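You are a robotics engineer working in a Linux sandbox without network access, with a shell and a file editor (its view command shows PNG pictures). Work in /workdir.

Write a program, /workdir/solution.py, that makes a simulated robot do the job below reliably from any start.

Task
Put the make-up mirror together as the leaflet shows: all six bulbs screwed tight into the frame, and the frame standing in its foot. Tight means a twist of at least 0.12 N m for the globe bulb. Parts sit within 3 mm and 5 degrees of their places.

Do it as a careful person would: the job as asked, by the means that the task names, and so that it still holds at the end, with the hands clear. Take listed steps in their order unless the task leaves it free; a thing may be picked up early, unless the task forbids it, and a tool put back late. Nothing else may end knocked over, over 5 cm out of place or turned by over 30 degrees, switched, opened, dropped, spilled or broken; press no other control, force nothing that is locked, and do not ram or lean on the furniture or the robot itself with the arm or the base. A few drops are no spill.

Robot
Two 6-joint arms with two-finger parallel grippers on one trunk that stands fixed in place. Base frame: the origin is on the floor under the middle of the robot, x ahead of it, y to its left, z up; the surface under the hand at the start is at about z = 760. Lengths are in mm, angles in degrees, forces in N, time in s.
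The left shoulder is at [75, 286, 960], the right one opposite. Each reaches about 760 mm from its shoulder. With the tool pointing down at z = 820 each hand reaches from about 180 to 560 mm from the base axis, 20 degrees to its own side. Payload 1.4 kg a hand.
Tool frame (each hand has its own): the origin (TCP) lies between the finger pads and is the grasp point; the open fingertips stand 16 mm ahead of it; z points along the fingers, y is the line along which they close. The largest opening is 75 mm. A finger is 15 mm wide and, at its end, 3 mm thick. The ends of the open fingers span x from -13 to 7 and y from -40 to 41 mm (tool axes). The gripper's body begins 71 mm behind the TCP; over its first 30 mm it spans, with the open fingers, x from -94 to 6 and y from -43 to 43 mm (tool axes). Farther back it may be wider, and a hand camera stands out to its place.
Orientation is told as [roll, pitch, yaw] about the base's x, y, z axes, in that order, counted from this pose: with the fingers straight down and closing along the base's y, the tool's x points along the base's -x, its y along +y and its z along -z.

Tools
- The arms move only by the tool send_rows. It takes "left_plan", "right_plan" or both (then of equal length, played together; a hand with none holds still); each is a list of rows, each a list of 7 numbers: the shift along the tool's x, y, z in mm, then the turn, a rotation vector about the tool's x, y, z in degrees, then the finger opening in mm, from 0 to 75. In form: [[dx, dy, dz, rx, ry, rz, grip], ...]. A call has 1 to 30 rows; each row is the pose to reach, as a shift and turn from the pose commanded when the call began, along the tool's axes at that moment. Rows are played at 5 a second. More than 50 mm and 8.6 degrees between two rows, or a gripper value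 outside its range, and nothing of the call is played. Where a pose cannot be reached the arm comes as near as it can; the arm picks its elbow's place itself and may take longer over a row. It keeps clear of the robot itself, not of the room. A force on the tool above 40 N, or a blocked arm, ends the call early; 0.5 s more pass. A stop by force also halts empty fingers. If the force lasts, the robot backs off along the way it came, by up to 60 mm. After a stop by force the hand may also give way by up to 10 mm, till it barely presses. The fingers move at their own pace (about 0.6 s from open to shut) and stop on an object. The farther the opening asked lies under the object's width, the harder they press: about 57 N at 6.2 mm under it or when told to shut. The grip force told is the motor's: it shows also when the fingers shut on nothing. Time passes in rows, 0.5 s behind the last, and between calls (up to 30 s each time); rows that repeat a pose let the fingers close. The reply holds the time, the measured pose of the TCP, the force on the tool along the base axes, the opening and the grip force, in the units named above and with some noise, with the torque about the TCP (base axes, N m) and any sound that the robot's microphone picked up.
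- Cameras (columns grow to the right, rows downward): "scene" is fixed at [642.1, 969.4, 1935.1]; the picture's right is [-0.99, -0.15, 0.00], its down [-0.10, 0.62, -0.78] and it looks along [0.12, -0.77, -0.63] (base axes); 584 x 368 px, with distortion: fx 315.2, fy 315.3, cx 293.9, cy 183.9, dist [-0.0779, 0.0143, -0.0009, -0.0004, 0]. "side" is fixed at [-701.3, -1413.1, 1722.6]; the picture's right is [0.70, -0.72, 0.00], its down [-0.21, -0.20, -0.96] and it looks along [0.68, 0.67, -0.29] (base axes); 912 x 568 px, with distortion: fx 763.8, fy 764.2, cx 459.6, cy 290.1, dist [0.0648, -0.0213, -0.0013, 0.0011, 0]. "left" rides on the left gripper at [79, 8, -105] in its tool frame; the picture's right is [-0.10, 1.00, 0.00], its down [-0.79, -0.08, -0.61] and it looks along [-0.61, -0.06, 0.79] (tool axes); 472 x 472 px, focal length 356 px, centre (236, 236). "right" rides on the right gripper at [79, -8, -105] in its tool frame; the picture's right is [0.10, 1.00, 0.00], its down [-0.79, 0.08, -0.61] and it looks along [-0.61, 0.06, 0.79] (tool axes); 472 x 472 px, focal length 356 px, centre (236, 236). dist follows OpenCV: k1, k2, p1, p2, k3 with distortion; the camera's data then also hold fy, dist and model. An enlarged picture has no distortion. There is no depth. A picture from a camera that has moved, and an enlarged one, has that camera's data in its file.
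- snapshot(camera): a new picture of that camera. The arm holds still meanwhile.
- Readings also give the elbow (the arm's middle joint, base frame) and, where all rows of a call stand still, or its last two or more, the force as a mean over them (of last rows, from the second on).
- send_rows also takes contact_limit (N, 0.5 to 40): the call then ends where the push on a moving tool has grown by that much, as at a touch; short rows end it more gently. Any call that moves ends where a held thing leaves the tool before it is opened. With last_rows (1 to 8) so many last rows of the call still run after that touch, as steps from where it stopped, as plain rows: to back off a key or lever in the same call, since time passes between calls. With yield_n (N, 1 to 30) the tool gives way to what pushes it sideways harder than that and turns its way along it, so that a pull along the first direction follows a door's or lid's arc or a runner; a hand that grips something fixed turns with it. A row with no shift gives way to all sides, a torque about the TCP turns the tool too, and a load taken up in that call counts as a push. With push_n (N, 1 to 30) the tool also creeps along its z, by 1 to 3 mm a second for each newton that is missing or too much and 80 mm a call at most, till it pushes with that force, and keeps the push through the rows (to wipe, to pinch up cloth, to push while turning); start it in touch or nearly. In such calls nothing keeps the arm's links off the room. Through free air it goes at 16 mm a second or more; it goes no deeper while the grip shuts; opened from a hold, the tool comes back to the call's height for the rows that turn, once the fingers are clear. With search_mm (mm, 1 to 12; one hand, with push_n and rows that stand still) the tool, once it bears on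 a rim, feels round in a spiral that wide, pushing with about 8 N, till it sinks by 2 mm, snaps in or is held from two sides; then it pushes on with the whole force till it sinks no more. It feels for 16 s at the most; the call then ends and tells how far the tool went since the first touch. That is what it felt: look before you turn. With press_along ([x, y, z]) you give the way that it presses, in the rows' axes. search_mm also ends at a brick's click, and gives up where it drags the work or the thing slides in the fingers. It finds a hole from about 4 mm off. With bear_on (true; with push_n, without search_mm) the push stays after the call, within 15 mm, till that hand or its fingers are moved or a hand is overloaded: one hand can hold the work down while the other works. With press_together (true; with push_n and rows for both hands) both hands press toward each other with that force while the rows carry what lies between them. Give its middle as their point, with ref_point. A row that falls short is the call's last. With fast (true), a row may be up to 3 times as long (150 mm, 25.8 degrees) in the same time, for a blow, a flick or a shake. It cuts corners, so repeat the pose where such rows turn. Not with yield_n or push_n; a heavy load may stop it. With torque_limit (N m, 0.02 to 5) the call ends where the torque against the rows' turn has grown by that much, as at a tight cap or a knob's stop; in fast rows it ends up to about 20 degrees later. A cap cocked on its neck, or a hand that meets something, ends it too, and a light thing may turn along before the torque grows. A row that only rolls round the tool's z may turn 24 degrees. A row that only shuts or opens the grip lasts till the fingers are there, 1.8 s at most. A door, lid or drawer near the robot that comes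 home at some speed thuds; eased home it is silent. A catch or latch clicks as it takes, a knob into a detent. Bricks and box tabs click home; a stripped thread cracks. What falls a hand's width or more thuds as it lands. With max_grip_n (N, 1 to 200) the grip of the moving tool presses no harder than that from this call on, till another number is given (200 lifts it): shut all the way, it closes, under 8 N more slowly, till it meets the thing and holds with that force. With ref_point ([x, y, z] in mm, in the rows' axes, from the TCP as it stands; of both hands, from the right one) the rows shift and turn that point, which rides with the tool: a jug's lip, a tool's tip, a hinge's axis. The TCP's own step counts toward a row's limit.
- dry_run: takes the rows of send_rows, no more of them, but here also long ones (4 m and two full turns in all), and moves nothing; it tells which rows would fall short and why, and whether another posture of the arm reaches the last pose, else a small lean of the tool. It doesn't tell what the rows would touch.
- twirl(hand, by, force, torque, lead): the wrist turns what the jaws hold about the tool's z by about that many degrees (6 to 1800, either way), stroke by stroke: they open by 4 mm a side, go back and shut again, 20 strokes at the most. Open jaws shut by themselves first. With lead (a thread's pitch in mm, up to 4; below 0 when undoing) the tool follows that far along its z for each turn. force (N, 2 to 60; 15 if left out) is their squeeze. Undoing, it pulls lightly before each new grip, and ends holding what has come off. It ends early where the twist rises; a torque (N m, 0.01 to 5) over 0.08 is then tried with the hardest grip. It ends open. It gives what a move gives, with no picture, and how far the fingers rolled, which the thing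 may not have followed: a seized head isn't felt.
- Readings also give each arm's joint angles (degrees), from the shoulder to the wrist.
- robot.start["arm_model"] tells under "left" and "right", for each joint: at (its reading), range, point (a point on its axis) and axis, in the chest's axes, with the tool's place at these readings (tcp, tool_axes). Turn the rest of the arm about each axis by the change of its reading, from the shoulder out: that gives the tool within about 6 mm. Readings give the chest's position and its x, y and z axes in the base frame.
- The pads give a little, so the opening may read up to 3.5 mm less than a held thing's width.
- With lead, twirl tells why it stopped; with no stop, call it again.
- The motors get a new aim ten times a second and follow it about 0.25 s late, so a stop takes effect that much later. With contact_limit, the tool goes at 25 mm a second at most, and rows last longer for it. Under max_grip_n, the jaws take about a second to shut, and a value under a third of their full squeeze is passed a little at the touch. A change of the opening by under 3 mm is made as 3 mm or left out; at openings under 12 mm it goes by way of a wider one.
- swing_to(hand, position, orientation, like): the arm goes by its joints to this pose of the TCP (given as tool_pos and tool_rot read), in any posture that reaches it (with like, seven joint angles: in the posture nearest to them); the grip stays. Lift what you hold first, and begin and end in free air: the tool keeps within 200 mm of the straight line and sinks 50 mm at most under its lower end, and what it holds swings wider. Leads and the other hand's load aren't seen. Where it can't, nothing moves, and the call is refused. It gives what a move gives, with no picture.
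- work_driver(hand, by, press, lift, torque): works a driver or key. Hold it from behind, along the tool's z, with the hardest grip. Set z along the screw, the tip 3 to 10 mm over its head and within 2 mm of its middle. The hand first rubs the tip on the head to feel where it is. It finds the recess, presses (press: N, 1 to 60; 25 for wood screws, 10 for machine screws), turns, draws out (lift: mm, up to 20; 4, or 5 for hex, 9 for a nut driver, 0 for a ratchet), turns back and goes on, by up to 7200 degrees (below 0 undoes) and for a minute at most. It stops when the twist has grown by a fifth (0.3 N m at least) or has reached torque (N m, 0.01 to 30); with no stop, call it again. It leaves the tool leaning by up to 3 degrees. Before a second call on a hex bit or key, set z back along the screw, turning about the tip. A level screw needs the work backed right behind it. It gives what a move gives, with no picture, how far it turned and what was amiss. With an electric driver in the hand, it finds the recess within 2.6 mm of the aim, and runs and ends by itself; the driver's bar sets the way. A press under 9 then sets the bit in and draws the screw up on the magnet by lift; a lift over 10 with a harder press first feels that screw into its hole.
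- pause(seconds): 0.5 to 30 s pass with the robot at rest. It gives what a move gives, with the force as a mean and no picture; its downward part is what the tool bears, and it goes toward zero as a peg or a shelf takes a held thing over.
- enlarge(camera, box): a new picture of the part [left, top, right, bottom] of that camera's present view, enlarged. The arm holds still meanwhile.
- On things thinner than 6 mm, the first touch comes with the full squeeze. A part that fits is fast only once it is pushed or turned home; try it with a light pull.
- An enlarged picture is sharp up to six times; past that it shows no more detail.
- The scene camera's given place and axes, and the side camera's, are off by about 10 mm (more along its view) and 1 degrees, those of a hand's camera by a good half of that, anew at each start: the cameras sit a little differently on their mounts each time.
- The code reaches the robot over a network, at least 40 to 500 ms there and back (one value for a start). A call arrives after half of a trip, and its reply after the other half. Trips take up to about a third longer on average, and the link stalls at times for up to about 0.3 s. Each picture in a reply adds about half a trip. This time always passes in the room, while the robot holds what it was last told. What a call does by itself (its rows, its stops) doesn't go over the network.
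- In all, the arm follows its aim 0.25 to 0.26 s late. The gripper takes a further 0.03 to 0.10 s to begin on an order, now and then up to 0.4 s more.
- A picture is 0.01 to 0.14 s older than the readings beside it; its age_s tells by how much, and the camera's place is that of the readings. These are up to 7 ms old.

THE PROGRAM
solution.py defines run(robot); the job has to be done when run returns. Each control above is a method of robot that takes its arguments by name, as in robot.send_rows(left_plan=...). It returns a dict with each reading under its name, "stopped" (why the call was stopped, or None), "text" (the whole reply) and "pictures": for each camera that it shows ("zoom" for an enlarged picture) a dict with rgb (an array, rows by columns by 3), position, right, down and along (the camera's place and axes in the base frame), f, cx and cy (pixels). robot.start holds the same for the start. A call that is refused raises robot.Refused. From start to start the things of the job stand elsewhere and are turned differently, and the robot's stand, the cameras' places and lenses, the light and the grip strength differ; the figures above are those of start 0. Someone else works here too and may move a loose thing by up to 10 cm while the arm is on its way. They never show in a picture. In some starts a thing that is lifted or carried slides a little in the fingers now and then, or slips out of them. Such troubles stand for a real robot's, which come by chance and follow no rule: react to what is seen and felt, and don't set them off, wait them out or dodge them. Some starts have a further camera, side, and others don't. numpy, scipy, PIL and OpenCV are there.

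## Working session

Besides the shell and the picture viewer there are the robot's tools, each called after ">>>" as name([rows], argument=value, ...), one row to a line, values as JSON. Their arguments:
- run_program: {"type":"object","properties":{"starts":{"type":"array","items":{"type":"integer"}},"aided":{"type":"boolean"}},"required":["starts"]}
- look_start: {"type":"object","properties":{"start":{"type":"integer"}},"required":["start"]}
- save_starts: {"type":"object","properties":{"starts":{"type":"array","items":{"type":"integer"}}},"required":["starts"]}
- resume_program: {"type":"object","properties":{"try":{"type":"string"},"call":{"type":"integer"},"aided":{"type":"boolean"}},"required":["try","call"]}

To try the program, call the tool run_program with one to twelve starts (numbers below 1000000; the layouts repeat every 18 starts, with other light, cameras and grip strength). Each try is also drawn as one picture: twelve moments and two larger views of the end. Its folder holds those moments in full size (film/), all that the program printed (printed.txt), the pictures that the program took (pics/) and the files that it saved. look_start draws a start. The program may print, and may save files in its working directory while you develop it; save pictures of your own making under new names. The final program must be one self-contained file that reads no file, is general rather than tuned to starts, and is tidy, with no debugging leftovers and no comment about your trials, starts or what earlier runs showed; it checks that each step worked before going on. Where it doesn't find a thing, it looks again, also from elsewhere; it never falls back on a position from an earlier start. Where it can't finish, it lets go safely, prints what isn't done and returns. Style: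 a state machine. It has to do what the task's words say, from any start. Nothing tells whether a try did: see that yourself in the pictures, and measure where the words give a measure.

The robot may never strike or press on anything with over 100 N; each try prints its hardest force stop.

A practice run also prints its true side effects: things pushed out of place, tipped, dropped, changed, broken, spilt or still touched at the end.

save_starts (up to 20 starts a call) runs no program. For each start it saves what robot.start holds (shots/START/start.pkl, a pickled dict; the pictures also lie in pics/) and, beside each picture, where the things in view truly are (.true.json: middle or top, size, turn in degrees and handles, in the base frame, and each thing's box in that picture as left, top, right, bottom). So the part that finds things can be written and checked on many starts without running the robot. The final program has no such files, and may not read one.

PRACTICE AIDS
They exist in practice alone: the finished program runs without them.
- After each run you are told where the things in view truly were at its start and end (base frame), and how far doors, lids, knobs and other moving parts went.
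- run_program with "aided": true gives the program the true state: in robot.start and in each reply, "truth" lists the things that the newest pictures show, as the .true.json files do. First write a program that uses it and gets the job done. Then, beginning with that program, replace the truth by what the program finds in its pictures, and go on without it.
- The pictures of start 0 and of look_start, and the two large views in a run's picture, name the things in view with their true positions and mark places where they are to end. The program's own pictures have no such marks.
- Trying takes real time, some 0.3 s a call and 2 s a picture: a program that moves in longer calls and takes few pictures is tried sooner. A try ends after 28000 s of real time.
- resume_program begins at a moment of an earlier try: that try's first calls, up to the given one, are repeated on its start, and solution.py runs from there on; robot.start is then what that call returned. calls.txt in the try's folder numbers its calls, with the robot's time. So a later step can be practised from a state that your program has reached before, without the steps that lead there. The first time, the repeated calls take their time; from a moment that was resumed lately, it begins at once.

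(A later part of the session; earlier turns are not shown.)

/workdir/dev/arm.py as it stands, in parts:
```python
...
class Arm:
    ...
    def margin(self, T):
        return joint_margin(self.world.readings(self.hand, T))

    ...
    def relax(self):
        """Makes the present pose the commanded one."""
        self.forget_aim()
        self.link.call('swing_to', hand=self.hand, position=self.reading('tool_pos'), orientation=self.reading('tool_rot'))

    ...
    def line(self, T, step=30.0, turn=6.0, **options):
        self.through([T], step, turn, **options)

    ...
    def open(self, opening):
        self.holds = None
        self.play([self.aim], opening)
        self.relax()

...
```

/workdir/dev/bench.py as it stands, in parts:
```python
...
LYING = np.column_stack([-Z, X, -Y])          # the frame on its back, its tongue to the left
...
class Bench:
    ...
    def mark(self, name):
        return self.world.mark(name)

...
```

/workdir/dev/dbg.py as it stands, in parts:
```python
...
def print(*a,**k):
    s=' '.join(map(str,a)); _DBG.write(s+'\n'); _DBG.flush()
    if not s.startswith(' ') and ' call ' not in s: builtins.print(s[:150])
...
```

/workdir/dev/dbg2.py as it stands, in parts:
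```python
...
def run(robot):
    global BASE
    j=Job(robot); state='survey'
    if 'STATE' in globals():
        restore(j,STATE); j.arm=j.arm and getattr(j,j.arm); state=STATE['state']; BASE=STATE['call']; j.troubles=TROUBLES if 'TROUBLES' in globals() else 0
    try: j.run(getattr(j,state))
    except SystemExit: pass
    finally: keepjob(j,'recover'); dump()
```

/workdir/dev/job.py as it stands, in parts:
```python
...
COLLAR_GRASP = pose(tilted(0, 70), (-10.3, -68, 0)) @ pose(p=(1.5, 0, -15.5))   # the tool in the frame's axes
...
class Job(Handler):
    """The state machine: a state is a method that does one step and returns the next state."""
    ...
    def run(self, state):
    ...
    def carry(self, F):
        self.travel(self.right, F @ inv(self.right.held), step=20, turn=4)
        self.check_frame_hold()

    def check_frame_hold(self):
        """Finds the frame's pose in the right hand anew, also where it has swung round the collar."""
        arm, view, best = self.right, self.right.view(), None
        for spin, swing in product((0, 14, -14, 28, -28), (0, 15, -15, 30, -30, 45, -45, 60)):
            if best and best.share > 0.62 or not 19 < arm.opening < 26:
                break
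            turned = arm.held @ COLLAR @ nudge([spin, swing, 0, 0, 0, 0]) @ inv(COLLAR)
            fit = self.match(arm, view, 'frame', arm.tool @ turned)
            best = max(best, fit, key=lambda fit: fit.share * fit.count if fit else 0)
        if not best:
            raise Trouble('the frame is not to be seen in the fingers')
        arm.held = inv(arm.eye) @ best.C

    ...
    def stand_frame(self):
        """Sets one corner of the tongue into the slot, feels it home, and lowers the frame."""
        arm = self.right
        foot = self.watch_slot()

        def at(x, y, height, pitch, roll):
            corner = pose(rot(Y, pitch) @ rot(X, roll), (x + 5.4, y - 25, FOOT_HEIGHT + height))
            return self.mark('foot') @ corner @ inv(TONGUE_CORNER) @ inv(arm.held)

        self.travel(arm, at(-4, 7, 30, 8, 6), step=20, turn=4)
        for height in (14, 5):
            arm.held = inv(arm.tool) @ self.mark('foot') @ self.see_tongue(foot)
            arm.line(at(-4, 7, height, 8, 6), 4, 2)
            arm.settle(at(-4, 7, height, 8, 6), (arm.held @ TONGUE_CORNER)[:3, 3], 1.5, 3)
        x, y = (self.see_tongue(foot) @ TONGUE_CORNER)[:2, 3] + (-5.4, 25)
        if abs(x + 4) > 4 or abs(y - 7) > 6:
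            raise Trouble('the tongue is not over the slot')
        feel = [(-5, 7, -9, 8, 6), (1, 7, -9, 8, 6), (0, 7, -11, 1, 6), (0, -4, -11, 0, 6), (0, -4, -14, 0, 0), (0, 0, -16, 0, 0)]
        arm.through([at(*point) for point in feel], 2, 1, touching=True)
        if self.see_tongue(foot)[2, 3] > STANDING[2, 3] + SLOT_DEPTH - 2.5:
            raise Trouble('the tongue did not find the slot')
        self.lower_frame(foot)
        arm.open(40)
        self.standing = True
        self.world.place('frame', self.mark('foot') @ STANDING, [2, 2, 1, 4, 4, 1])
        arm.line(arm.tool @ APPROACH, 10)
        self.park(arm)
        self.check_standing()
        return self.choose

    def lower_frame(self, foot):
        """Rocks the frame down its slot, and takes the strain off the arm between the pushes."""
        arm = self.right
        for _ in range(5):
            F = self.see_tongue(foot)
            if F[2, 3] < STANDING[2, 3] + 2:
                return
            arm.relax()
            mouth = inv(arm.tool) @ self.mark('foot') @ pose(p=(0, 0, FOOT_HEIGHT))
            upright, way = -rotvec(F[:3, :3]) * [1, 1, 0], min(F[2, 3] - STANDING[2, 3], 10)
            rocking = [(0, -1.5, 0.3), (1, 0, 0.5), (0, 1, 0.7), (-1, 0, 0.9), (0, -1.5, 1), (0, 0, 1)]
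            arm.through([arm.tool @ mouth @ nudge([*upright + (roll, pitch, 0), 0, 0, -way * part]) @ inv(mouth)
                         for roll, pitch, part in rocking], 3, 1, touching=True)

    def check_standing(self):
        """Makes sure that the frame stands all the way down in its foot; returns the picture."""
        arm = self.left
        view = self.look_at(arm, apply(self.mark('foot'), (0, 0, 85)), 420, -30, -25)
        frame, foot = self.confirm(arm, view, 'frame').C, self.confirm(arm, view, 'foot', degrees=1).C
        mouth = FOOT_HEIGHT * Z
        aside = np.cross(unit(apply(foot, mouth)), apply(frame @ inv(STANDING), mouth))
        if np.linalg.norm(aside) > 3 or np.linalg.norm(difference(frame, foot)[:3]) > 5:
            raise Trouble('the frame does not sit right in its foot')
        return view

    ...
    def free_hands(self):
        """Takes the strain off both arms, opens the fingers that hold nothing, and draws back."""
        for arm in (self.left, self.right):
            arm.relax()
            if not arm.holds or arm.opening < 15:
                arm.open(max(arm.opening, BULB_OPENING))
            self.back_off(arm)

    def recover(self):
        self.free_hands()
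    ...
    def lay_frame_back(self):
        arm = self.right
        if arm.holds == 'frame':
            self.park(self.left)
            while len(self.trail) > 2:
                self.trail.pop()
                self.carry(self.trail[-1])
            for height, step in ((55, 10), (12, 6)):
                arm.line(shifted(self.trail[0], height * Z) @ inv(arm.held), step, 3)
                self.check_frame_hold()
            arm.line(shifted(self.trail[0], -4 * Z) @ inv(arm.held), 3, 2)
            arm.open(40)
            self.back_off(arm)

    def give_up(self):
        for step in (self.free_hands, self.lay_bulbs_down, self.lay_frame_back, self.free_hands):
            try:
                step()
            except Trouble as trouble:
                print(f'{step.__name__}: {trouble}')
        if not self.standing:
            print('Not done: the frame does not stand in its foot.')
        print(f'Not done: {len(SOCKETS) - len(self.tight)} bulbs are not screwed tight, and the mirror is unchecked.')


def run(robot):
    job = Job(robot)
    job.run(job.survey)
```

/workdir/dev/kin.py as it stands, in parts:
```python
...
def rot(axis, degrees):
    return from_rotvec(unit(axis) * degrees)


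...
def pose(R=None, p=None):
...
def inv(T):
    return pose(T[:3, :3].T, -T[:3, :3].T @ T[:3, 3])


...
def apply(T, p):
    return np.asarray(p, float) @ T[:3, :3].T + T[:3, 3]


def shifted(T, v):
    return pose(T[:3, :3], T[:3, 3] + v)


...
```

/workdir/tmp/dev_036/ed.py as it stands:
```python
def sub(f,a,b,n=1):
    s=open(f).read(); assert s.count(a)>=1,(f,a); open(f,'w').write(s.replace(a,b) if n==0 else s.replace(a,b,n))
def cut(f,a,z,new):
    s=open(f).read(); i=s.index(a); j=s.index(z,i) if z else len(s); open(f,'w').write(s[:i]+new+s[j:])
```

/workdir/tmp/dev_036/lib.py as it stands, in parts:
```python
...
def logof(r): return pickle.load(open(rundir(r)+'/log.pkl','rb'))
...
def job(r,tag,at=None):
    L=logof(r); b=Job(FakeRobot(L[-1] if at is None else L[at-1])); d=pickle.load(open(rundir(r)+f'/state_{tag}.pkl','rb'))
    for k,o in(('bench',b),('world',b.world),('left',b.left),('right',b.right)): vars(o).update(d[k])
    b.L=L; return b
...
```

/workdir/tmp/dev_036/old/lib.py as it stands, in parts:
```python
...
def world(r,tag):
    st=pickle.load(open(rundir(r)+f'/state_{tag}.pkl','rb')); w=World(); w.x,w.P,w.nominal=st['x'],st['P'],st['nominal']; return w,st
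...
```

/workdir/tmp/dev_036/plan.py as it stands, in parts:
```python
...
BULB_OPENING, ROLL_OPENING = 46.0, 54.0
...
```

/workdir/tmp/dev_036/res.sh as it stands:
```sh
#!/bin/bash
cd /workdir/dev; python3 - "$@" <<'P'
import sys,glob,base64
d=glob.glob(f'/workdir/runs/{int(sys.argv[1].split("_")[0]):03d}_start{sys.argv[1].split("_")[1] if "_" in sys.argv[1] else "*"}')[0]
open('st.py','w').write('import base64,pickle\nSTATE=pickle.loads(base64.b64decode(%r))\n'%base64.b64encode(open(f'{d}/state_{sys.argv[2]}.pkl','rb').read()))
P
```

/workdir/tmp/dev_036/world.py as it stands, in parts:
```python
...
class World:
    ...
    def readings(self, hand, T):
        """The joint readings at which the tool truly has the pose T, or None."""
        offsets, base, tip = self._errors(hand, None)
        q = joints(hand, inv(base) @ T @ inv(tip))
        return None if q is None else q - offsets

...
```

View /workdir/tmp/a.png

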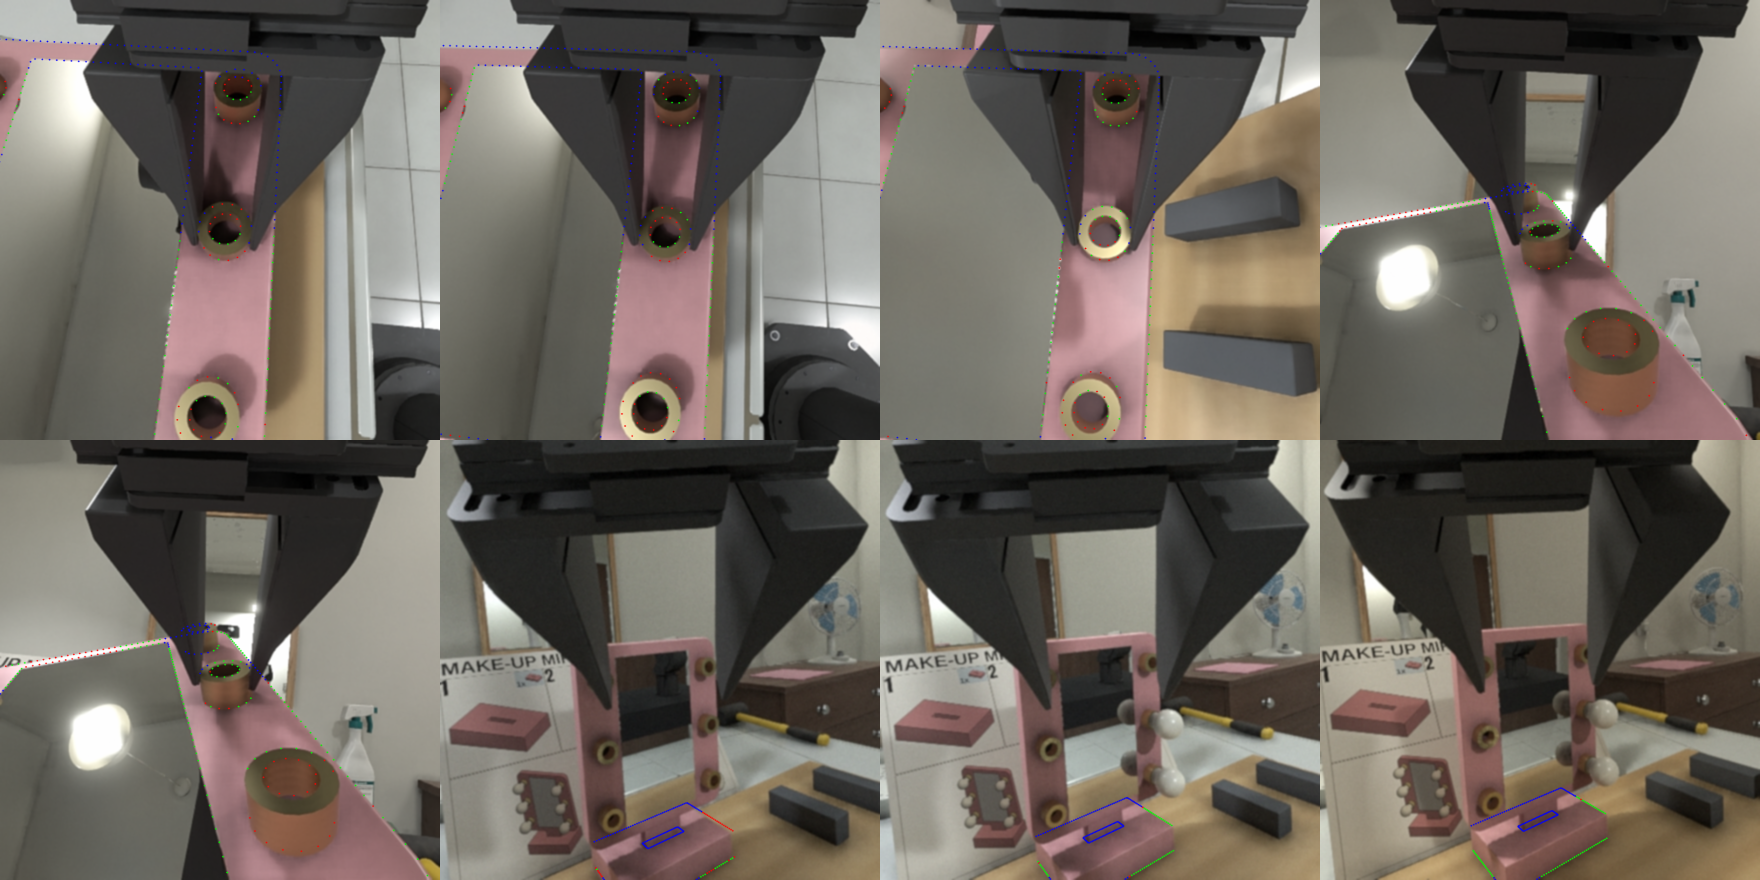

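```bash
cd /workdir/dev; python3 - <<'E'
from ed import *
sub('job.py',"best.share > 0.62","best.share > 0.52")
sub('job.py',"apply(self.mark('foot'), (0, 0, 85)), 420, -30, -25)","apply(self.mark('foot'), (0, 0, 60)), 440, -30, -25)")
sub('dbg2.py',"    if 'STATE' in globals():\n","    if 'STATE' in globals() and robot.start['time_s']>1:\n")
sub('dbg2.py',"    try: j.run(","        if 'PATCH' in globals(): PATCH(j)\n    try: j.run(")
E
cat > p.py <<'E'
def PATCH(j):
    halfway = pose(rot(Y, -50) @ LYING, apply(j.board, (-20, -250, 176))) @ pose(p=(15, 68, 0))
    j.trail=[j.lay_at,shifted(j.lay_at,55*Z),halfway,pose(p=apply(j.board, (45, -150, 216)))]
    Job.fetch=lambda j: exit()
E
./res.sh 39_22 304; ./mk.sh dbg.py st.py p.py dbg2.py
```

```text
(no output)
```

>>> resume_program(try="039_start22", call=304)

```text
start 22: the program ran to its end; ended at 727 s after 54 calls; force stops 0; side effects: glam frame is still touched; picture: runs/044_start22/film.png
truly, at the start (base frame, mm): pink mirror frame middle [515.0, -208.0, 818.0], turned 180.0 degrees; globe bulb middle [445.0, 398.0, 783.0], turned 57.0 degrees; globe bulb middle [574.0, 365.0, 783.0], turned 4.0 degrees; globe bulb middle [409.0, 159.0, 786.0], turned 76.0 degrees; globe bulb middle [398.0, 42.0, 786.0], turned -23.0 degrees; globe bulb middle [400.0, 295.0, 785.0], turned -78.0 degrees; globe bulb middle [618.0, 157.0, 783.0], turned -5.0 degrees; mirror kit board middle [515.0, 30.0, 782.0], turned -90.0 degrees; pink mirror foot middle [575.0, 30.0, 785.0], turned -90.0 degrees
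truly, at the end (base frame, mm): pink mirror frame middle [404.0, -174.0, 870.0], turned -66.0 degrees; globe bulb middle [445.0, 398.0, 783.0], turned 57.0 degrees; globe bulb middle [558.0, 254.0, 800.0], turned 45.0 degrees; globe bulb middle [557.0, 318.0, 800.0], turned 37.0 degrees; globe bulb middle [488.0, 190.0, 800.0], turned 74.0 degrees; globe bulb middle [488.0, 318.0, 800.0], turned -48.0 degrees; globe bulb middle [488.0, 253.0, 800.0], turned 75.0 degrees; pink mirror foot middle [575.0, 30.0, 785.0], turned -90.0 degrees; mirror kit board middle [515.0, 30.0, 782.0], turned -90.0 degrees; mirror kit leaflet middle [743.0, 30.0, 893.0], turned -90.0 degrees
recover: the right hand cannot reach [ 487. -205.  958.]
recover: the right hand cannot reach [ 451. -214.  898.]
recover: the right hand cannot reach [ 456. -212.  907.]
recover: the right hand cannot reach [ 455. -212.  906.]
recover: the right hand cannot reach [ 454. -212.  905.]
recover: the right hand cannot reach [ 453. -212.  904.]
recover: the right hand cannot reach [ 453. -213.  903.]
recover: the right hand cannot reach [ 452. -213.  902.]
recover: the right hand cannot reach [ 451. -213.  902.]
lay_frame_back: the right hand cannot reach [ 451. -214.  901.]
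Not done: the frame does not stand in its foot.
Not done: 6 bulbs are not screwed tight, and the mirror is unchecked.
```

```bash
cd /workdir/runs; cut -c1-200 044_start22/dbg.txt
```

```text
recover call 304 t 672.2 cpu 0
  #6 frame hold [-20.75  49.96  -0.77   8.79  -0.72  -2.5 ] 21.3
recover: the right hand cannot reach [ 487. -205.  958.]
recover call 310 t 678.5 cpu 7
  #11 frame hold [-20.84  49.89  -0.81   8.75  -0.69  -2.52] 21.3
recover: the right hand cannot reach [ 451. -214.  898.]
recover call 315 t 689.3 cpu 7
  #16 frame hold [-20.81  49.93  -0.7    8.91  -0.73  -2.52] 21.3
recover: the right hand cannot reach [ 456. -212.  907.]
recover call 320 t 693.5 cpu 8
  #21 frame hold [-20.9   49.84  -0.82   8.96  -0.72  -2.5 ] 21.3
recover: the right hand cannot reach [ 455. -212.  906.]
recover call 325 t 697.7 cpu 8
  #26 frame hold [-20.91  49.74  -0.84   9.1   -0.7   -2.47] 21.3
recover: the right hand cannot reach [ 454. -212.  905.]
recover call 330 t 702.0 cpu 9
  #31 frame hold [-20.95  49.64  -0.9    9.26  -0.68  -2.44] 21.3
recover: the right hand cannot reach [ 453. -212.  904.]
recover call 335 t 706.2 cpu 9
  #36 frame hold [-21.    49.55  -0.92   9.35  -0.66  -2.42] 21.3
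recover: the right hand cannot reach [ 453. -213.  903.]
recover call 340 t 710.4 cpu 9
  #41 frame hold [-20.97  49.53  -0.83   9.32  -0.67  -2.44] 21.3
recover: the right hand cannot reach [ 452. -213.  902.]
recover call 345 t 714.7 cpu 10
  #46 frame hold [-20.91  49.55  -0.77   9.3   -0.71  -2.45] 21.3
recover: the right hand cannot reach [ 451. -213.  902.]
give_up call 350 t 718.9 cpu 10
lay_frame_back: the right hand cannot reach [ 451. -214.  901.]
Not done: the frame does not stand in its foot.
Not done: 6 bulbs are not screwed tight, and the mirror is unchecked.
```

```bash
cd /workdir/dev; cat > t20.py <<'E'
import warnings; warnings.simplefilter('ignore')
from lib import *
L=logof('44_22')
for i,e in enumerate(L[:22]): print(i+1,e['call'],[k for k in e['kw'] if 'plan' in k],e['time_s'],e['right_tool_pos'],e['right_tool_rot'],e['right_joint angles'])
j=job('44_22',310,6)
for F in j.trail+[apply]*0: print(j.world.readings('right',F@COLLAR_GRASP),j.world.readings('right',F@inv(j.right.held)))
E
python3 t20.py
```

```text
1 swing_to [] 673.2 [526.0, -185.8, 979.8] [-1.4, -65.4, 1.7] [18.9, 7.4, 0.0, 119.9, -11.5, 107.0, 7.4]
2 send_rows ['left_plan'] 674.1 [526.1, -185.7, 979.9] [-1.4, -65.4, 1.7] [18.9, 7.4, 0.0, 119.8, -11.5, 107.0, 7.4]
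3 swing_to [] 675.0 [526.1, -185.7, 980.0] [-1.4, -65.5, 1.7] [18.9, 7.4, 0.0, 119.8, -11.5, 107.0, 7.4]
4 swing_to [] 675.9 [518.8, -189.0, 967.2] [-4.5, -62.4, 4.7] [18.9, 7.7, 0.0, 120.1, -8.9, 107.1, 6.9]
5 send_rows ['right_plan'] 678.5 [516.0, -191.2, 1001.1] [-5.8, -60.1, 5.8] [18.8, 5.4, 0.0, 112.8, 3.1, 107.0, 6.7]
6 snapshot [] 678.5 [516.0, -191.2, 1001.1] [-5.8, -60.1, 5.8] [18.8, 5.4, 0.0, 112.8, 3.1, 107.0, 6.7]
7 swing_to [] 686.6 [516.3, -191.0, 1002.3] [-5.7, -60.2, 5.7] [18.8, 5.3, 0.0, 112.7, 3.1, 107.0, 6.7]
8 send_rows ['left_plan'] 687.5 [516.3, -191.0, 1002.4] [-5.7, -60.2, 5.7] [18.8, 5.3, 0.0, 112.7, 3.1, 107.0, 6.7]
9 swing_to [] 688.4 [516.4, -190.9, 1002.5] [-5.7, -60.3, 5.7] [18.8, 5.3, 0.0, 112.6, 3.1, 107.0, 6.7]
10 swing_to [] 689.3 [508.0, -194.1, 990.6] [-7.7, -57.3, 7.6] [18.8, 5.3, 0.0, 113.3, 5.4, 107.1, 6.3]
11 snapshot [] 689.3 [508.0, -194.1, 990.6] [-7.7, -57.3, 7.6] [18.8, 5.3, 0.0, 113.3, 5.4, 107.1, 6.3]
12 swing_to [] 690.8 [507.7, -194.2, 989.2] [-7.7, -57.1, 7.7] [18.8, 5.5, 0.0, 113.3, 5.4, 107.0, 6.3]
13 send_rows ['left_plan'] 691.7 [507.7, -194.2, 989.1] [-7.7, -57.1, 7.7] [18.8, 5.5, 0.0, 113.3, 5.4, 107.0, 6.3]
14 swing_to [] 692.6 [507.6, -194.2, 989.0] [-7.8, -57.1, 7.7] [18.8, 5.5, 0.0, 113.4, 5.4, 107.0, 6.3]
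15 swing_to [] 693.5 [499.9, -197.4, 977.2] [-9.5, -54.1, 9.4] [18.8, 5.8, 0.0, 113.8, 7.6, 107.0, 5.7]
16 snapshot [] 693.5 [499.9, -197.4, 977.2] [-9.5, -54.1, 9.4] [18.8, 5.8, 0.0, 113.8, 7.6, 107.0, 5.7]
17 swing_to [] 695.0 [499.8, -197.4, 977.1] [-9.5, -54.1, 9.4] [18.8, 5.8, 0.0, 113.8, 7.6, 107.0, 5.8]
18 send_rows ['left_plan'] 695.9 [499.8, -197.4, 977.0] [-9.5, -54.1, 9.4] [18.8, 5.8, 0.0, 113.8, 7.6, 107.0, 5.8]
19 swing_to [] 696.8 [499.7, -197.4, 976.9] [-9.5, -54.0, 9.4] [18.8, 5.8, 0.0, 113.8, 7.6, 107.0, 5.8]
20 swing_to [] 697.7 [490.6, -200.9, 964.7] [-10.9, -50.7, 10.8] [18.8, 6.2, 0.0, 114.2, 10.2, 107.0, 5.3]
21 snapshot [] 697.7 [490.6, -200.9, 964.7] [-10.9, -50.7, 10.8] [18.8, 6.2, 0.0, 114.2, 10.2, 107.0, 5.3]
22 swing_to [] 699.2 [490.5, -201.0, 964.6] [-10.9, -50.7, 10.8] [18.8, 6.2, 0.0, 114.2, 10.2, 107.0, 5.3]
[-3.68 36.45 96.2  50.95 72.29 84.79] [ 19.49  37.98  86.1   69.11 120.25 131.62]
[-3.73 31.73 90.34 61.54 72.29 84.73] [ 19.44  34.78  78.43  79.94 120.26 131.56]
[ -2.89   7.48 127.45  -2.54  70.2   88.18] [ 25.92   8.63 119.33  21.33 139.68 136.41]
```

```bash
cd /workdir/dev; python3 - <<'E'
from ed import *
sub('job.py','''            arm.relax()
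            if not arm.holds or arm.opening < 15:
                arm.open(max(arm.opening, BULB_OPENING))
''','''            if not arm.holds or arm.opening < 15:
                arm.open(max(arm.opening, BULB_OPENING))
            elif arm.holds == 'bulb':
                arm.relax()
''')
sub('job.py','"""Takes the strain off both arms, opens the fingers that hold nothing, and draws back."""','"""Opens the fingers that hold nothing, takes the strain off the arms, and draws them back."""')
cut('job.py',"            while len(self.trail) > 2:","            arm.open(40)\n            self.back_off",'''            for F in self.trail[-2:0:-1]:
                self.carry(self.in_reach(F))
                self.trail.pop()
            for height in (30, 10, -4):
                self.check_frame_hold()
                arm.line(self.in_reach(shifted(self.trail[0], height * Z)) @ inv(arm.held), 5, 3)
''')
sub('job.py','''    def give_up(self):''','''    def in_reach(self, F):
        """The pose F of the held frame, turned in its plane as far as the wrist needs it."""
        turned = [F @ pose(rot(X, turn)) for turn in sorted(range(-40, 41, 5), key=abs)]
        return next((T for T in turned if self.right.margin(T @ inv(self.right.held)) > 4), F)

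    def give_up(self):''')
E
./mk.sh dbg.py st.py p.py dbg2.py
```

```text
(no output)
```

>>> resume_program(try="039_start22", call=304)

```text
start 22: the program ran to its end; ended at 893 s after 106 calls; force stops 0; side effects: none; picture: runs/045_start22/film.png
truly, at the start (base frame, mm): pink mirror frame middle [515.0, -208.0, 818.0], turned 180.0 degrees; globe bulb middle [445.0, 398.0, 783.0], turned 57.0 degrees; globe bulb middle [574.0, 365.0, 783.0], turned 4.0 degrees; globe bulb middle [409.0, 159.0, 786.0], turned 76.0 degrees; globe bulb middle [398.0, 42.0, 786.0], turned -23.0 degrees; globe bulb middle [400.0, 295.0, 785.0], turned -78.0 degrees; globe bulb middle [618.0, 157.0, 783.0], turned -5.0 degrees; mirror kit board middle [515.0, 30.0, 782.0], turned -90.0 degrees; pink mirror foot middle [575.0, 30.0, 785.0], turned -90.0 degrees
truly, at the end (base frame, mm): pink mirror frame middle [566.0, 30.0, 904.0], turned -90.0 degrees; globe bulb middle [445.0, 397.0, 783.0], turned 57.0 degrees; globe bulb middle [558.0, 254.0, 800.0], turned 44.0 degrees; globe bulb middle [557.0, 318.0, 800.0], turned 36.0 degrees; globe bulb middle [488.0, 190.0, 800.0], turned 74.0 degrees; globe bulb middle [488.0, 318.0, 800.0], turned -49.0 degrees; globe bulb middle [488.0, 253.0, 800.0], turned 75.0 degrees; mirror kit board middle [515.0, 30.0, 782.0], turned -90.0 degrees; pink mirror foot middle [575.0, 30.0, 785.0], turned -90.0 degrees; mirror kit leaflet middle [743.0, 30.0, 893.0], turned -90.0 degrees
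```

```bash
cd /workdir/runs; cut -c1-200 045_start22/dbg.txt
```

```text
recover call 304 t 672.2 cpu 0
  #3 frame hold [-20.74  49.91  -0.71   9.3   -0.62  -2.4 ] 21.3
  #5 frame hold [-20.97  49.64  -1.08   7.62  -0.86  -3.05] 21.3
  #7 frame hold [-21.09  49.64  -0.97   8.88  -0.46  -2.4 ] 21.3
  #8 frame hold [-21.1   49.61  -0.97   8.85  -0.46  -2.4 ] 21.3
  #10 frame hold [-21.08  49.59  -0.94   8.89  -0.44  -2.41] 21.3
  #12 frame hold [-21.03  49.7   -0.85   8.86  -0.47  -2.48] 21.3
survey call 320 t 706.8 cpu 9
  obs #26 right frame share 0.88 n 426 d 35.8 REJECTED off [-0.58  0.01 14.8   1.42  2.34 -0.93] res [ 1.42  2.34 -0.93]
  obs #35 left tray share 0.63 n 67 d 11.5 REJECTED off [  0.34 -12.55   0.1    2.21  -1.13  -9.86] res [ 2.21 -1.13 -9.86]
  #53 scan (-35,295,34 -10/-15) (-69,366,17 97/-20) (36,296,34 -14/-15) (35,232,34 -2/-16) (-34,164,31 1/-16) (-34,230,33 -10/-15)
take_frame call 357 t 798.8 cpu 30
  #67 frame hold [-0.25 -1.05  0.32  2.34 -0.23  0.83] 22.5
  #69 frame hold [-0.4   0.21  0.02  1.52  0.18  1.29] 22.5
  #72 frame hold [-0.25 -0.72  0.29  2.32 -0.11  0.89] 22.5
stand_frame call 376 t 837.7 cpu 33
  #78 tongue [ 6.08  7.86 -0.04 -2.98 10.46 32.71] F [-5.7, -3.9, -5.1]
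  #84 tongue [ 6.38  8.29 -0.22 -5.94 10.45 10.99] F [1.1, 1.2, -3.2]
  #90 tongue [ 5.71  7.74 -0.04 -4.1   7.47  4.84] F [0.3, 1.2, -0.5]
  #94 tongue [  0.98   1.51   0.1   -1.16   3.27 -10.13] F [-3.7, -3.9, -1.7]
  #96 tongue [  0.94   1.51   0.11  -1.15   3.26 -10.18] F [-3.7, -3.9, -1.7]
  #100 tongue [ -0.81  -1.55   0.25   0.48   2.07 -22.19] F [-3.1, -0.8, -1.0]
  #106 standing [ 0.01 -1.32  0.3  -4.44 -0.04  0.23]
```

```bash
cd /workdir; cd dev; cat mk.sh; wc -l *.py
```

```text
#!/bin/bash
cd /workdir/dev; cat kin.py vis.py bulb.py space.py world.py arm.py bench.py plan.py job.py "$@" > ../solution.py; python3 -m py_compile ../solution.py
    40 an1.py
    26 an2.py
   229 arm.py
   128 ba.py
   200 bench.py
   177 bulb.py
    44 dbg.py
    46 dbg2.py
    41 e1.py
    23 e10.py
    25 e11.py
    32 e12.py
    13 e13.py
    52 e14.py
    30 e15.py
    17 e16.py
     9 e17.py
    24 e18.py
    12 e19.py
    22 e2.py
    19 e20.py
    18 e21.py
    17 e22.py
    40 e3.py
    28 e4.py
    19 e5.py
    20 e6.py
    12 e7.py
    27 e8.py
    21 e9.py
     4 ed.py
    77 fing.py
   555 job.py
   138 kin.py
    43 lib.py
    34 mock.py
     4 p.py
   134 plan.py
    17 r1.py
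     8 shc.py
    12 sheet.py
    72 space.py
     2 st.py
     9 t1.py
    16 t10.py
    22 t11.py
    12 t12.py
     6 t13.py
    10 t14.py
    15 t15.py
    20 t16.py
    12 t17.py
    36 t18.py
    14 t19.py
    37 t2.py
     6 t20.py
    25 t21.py
    31 t22.py
    23 t23.py
    19 t3.py
    14 t4.py
     6 t5.py
     6 t6.py
    18 t7.py
    11 t8.py
    10 t9.py
    34 t_kin.py
    26 t_vis.py
   313 vis.py
    51 vis0.py
    73 world.py
    85 xl.py
    69 xlib.py
    45 xlib2.py
  3585 total
```

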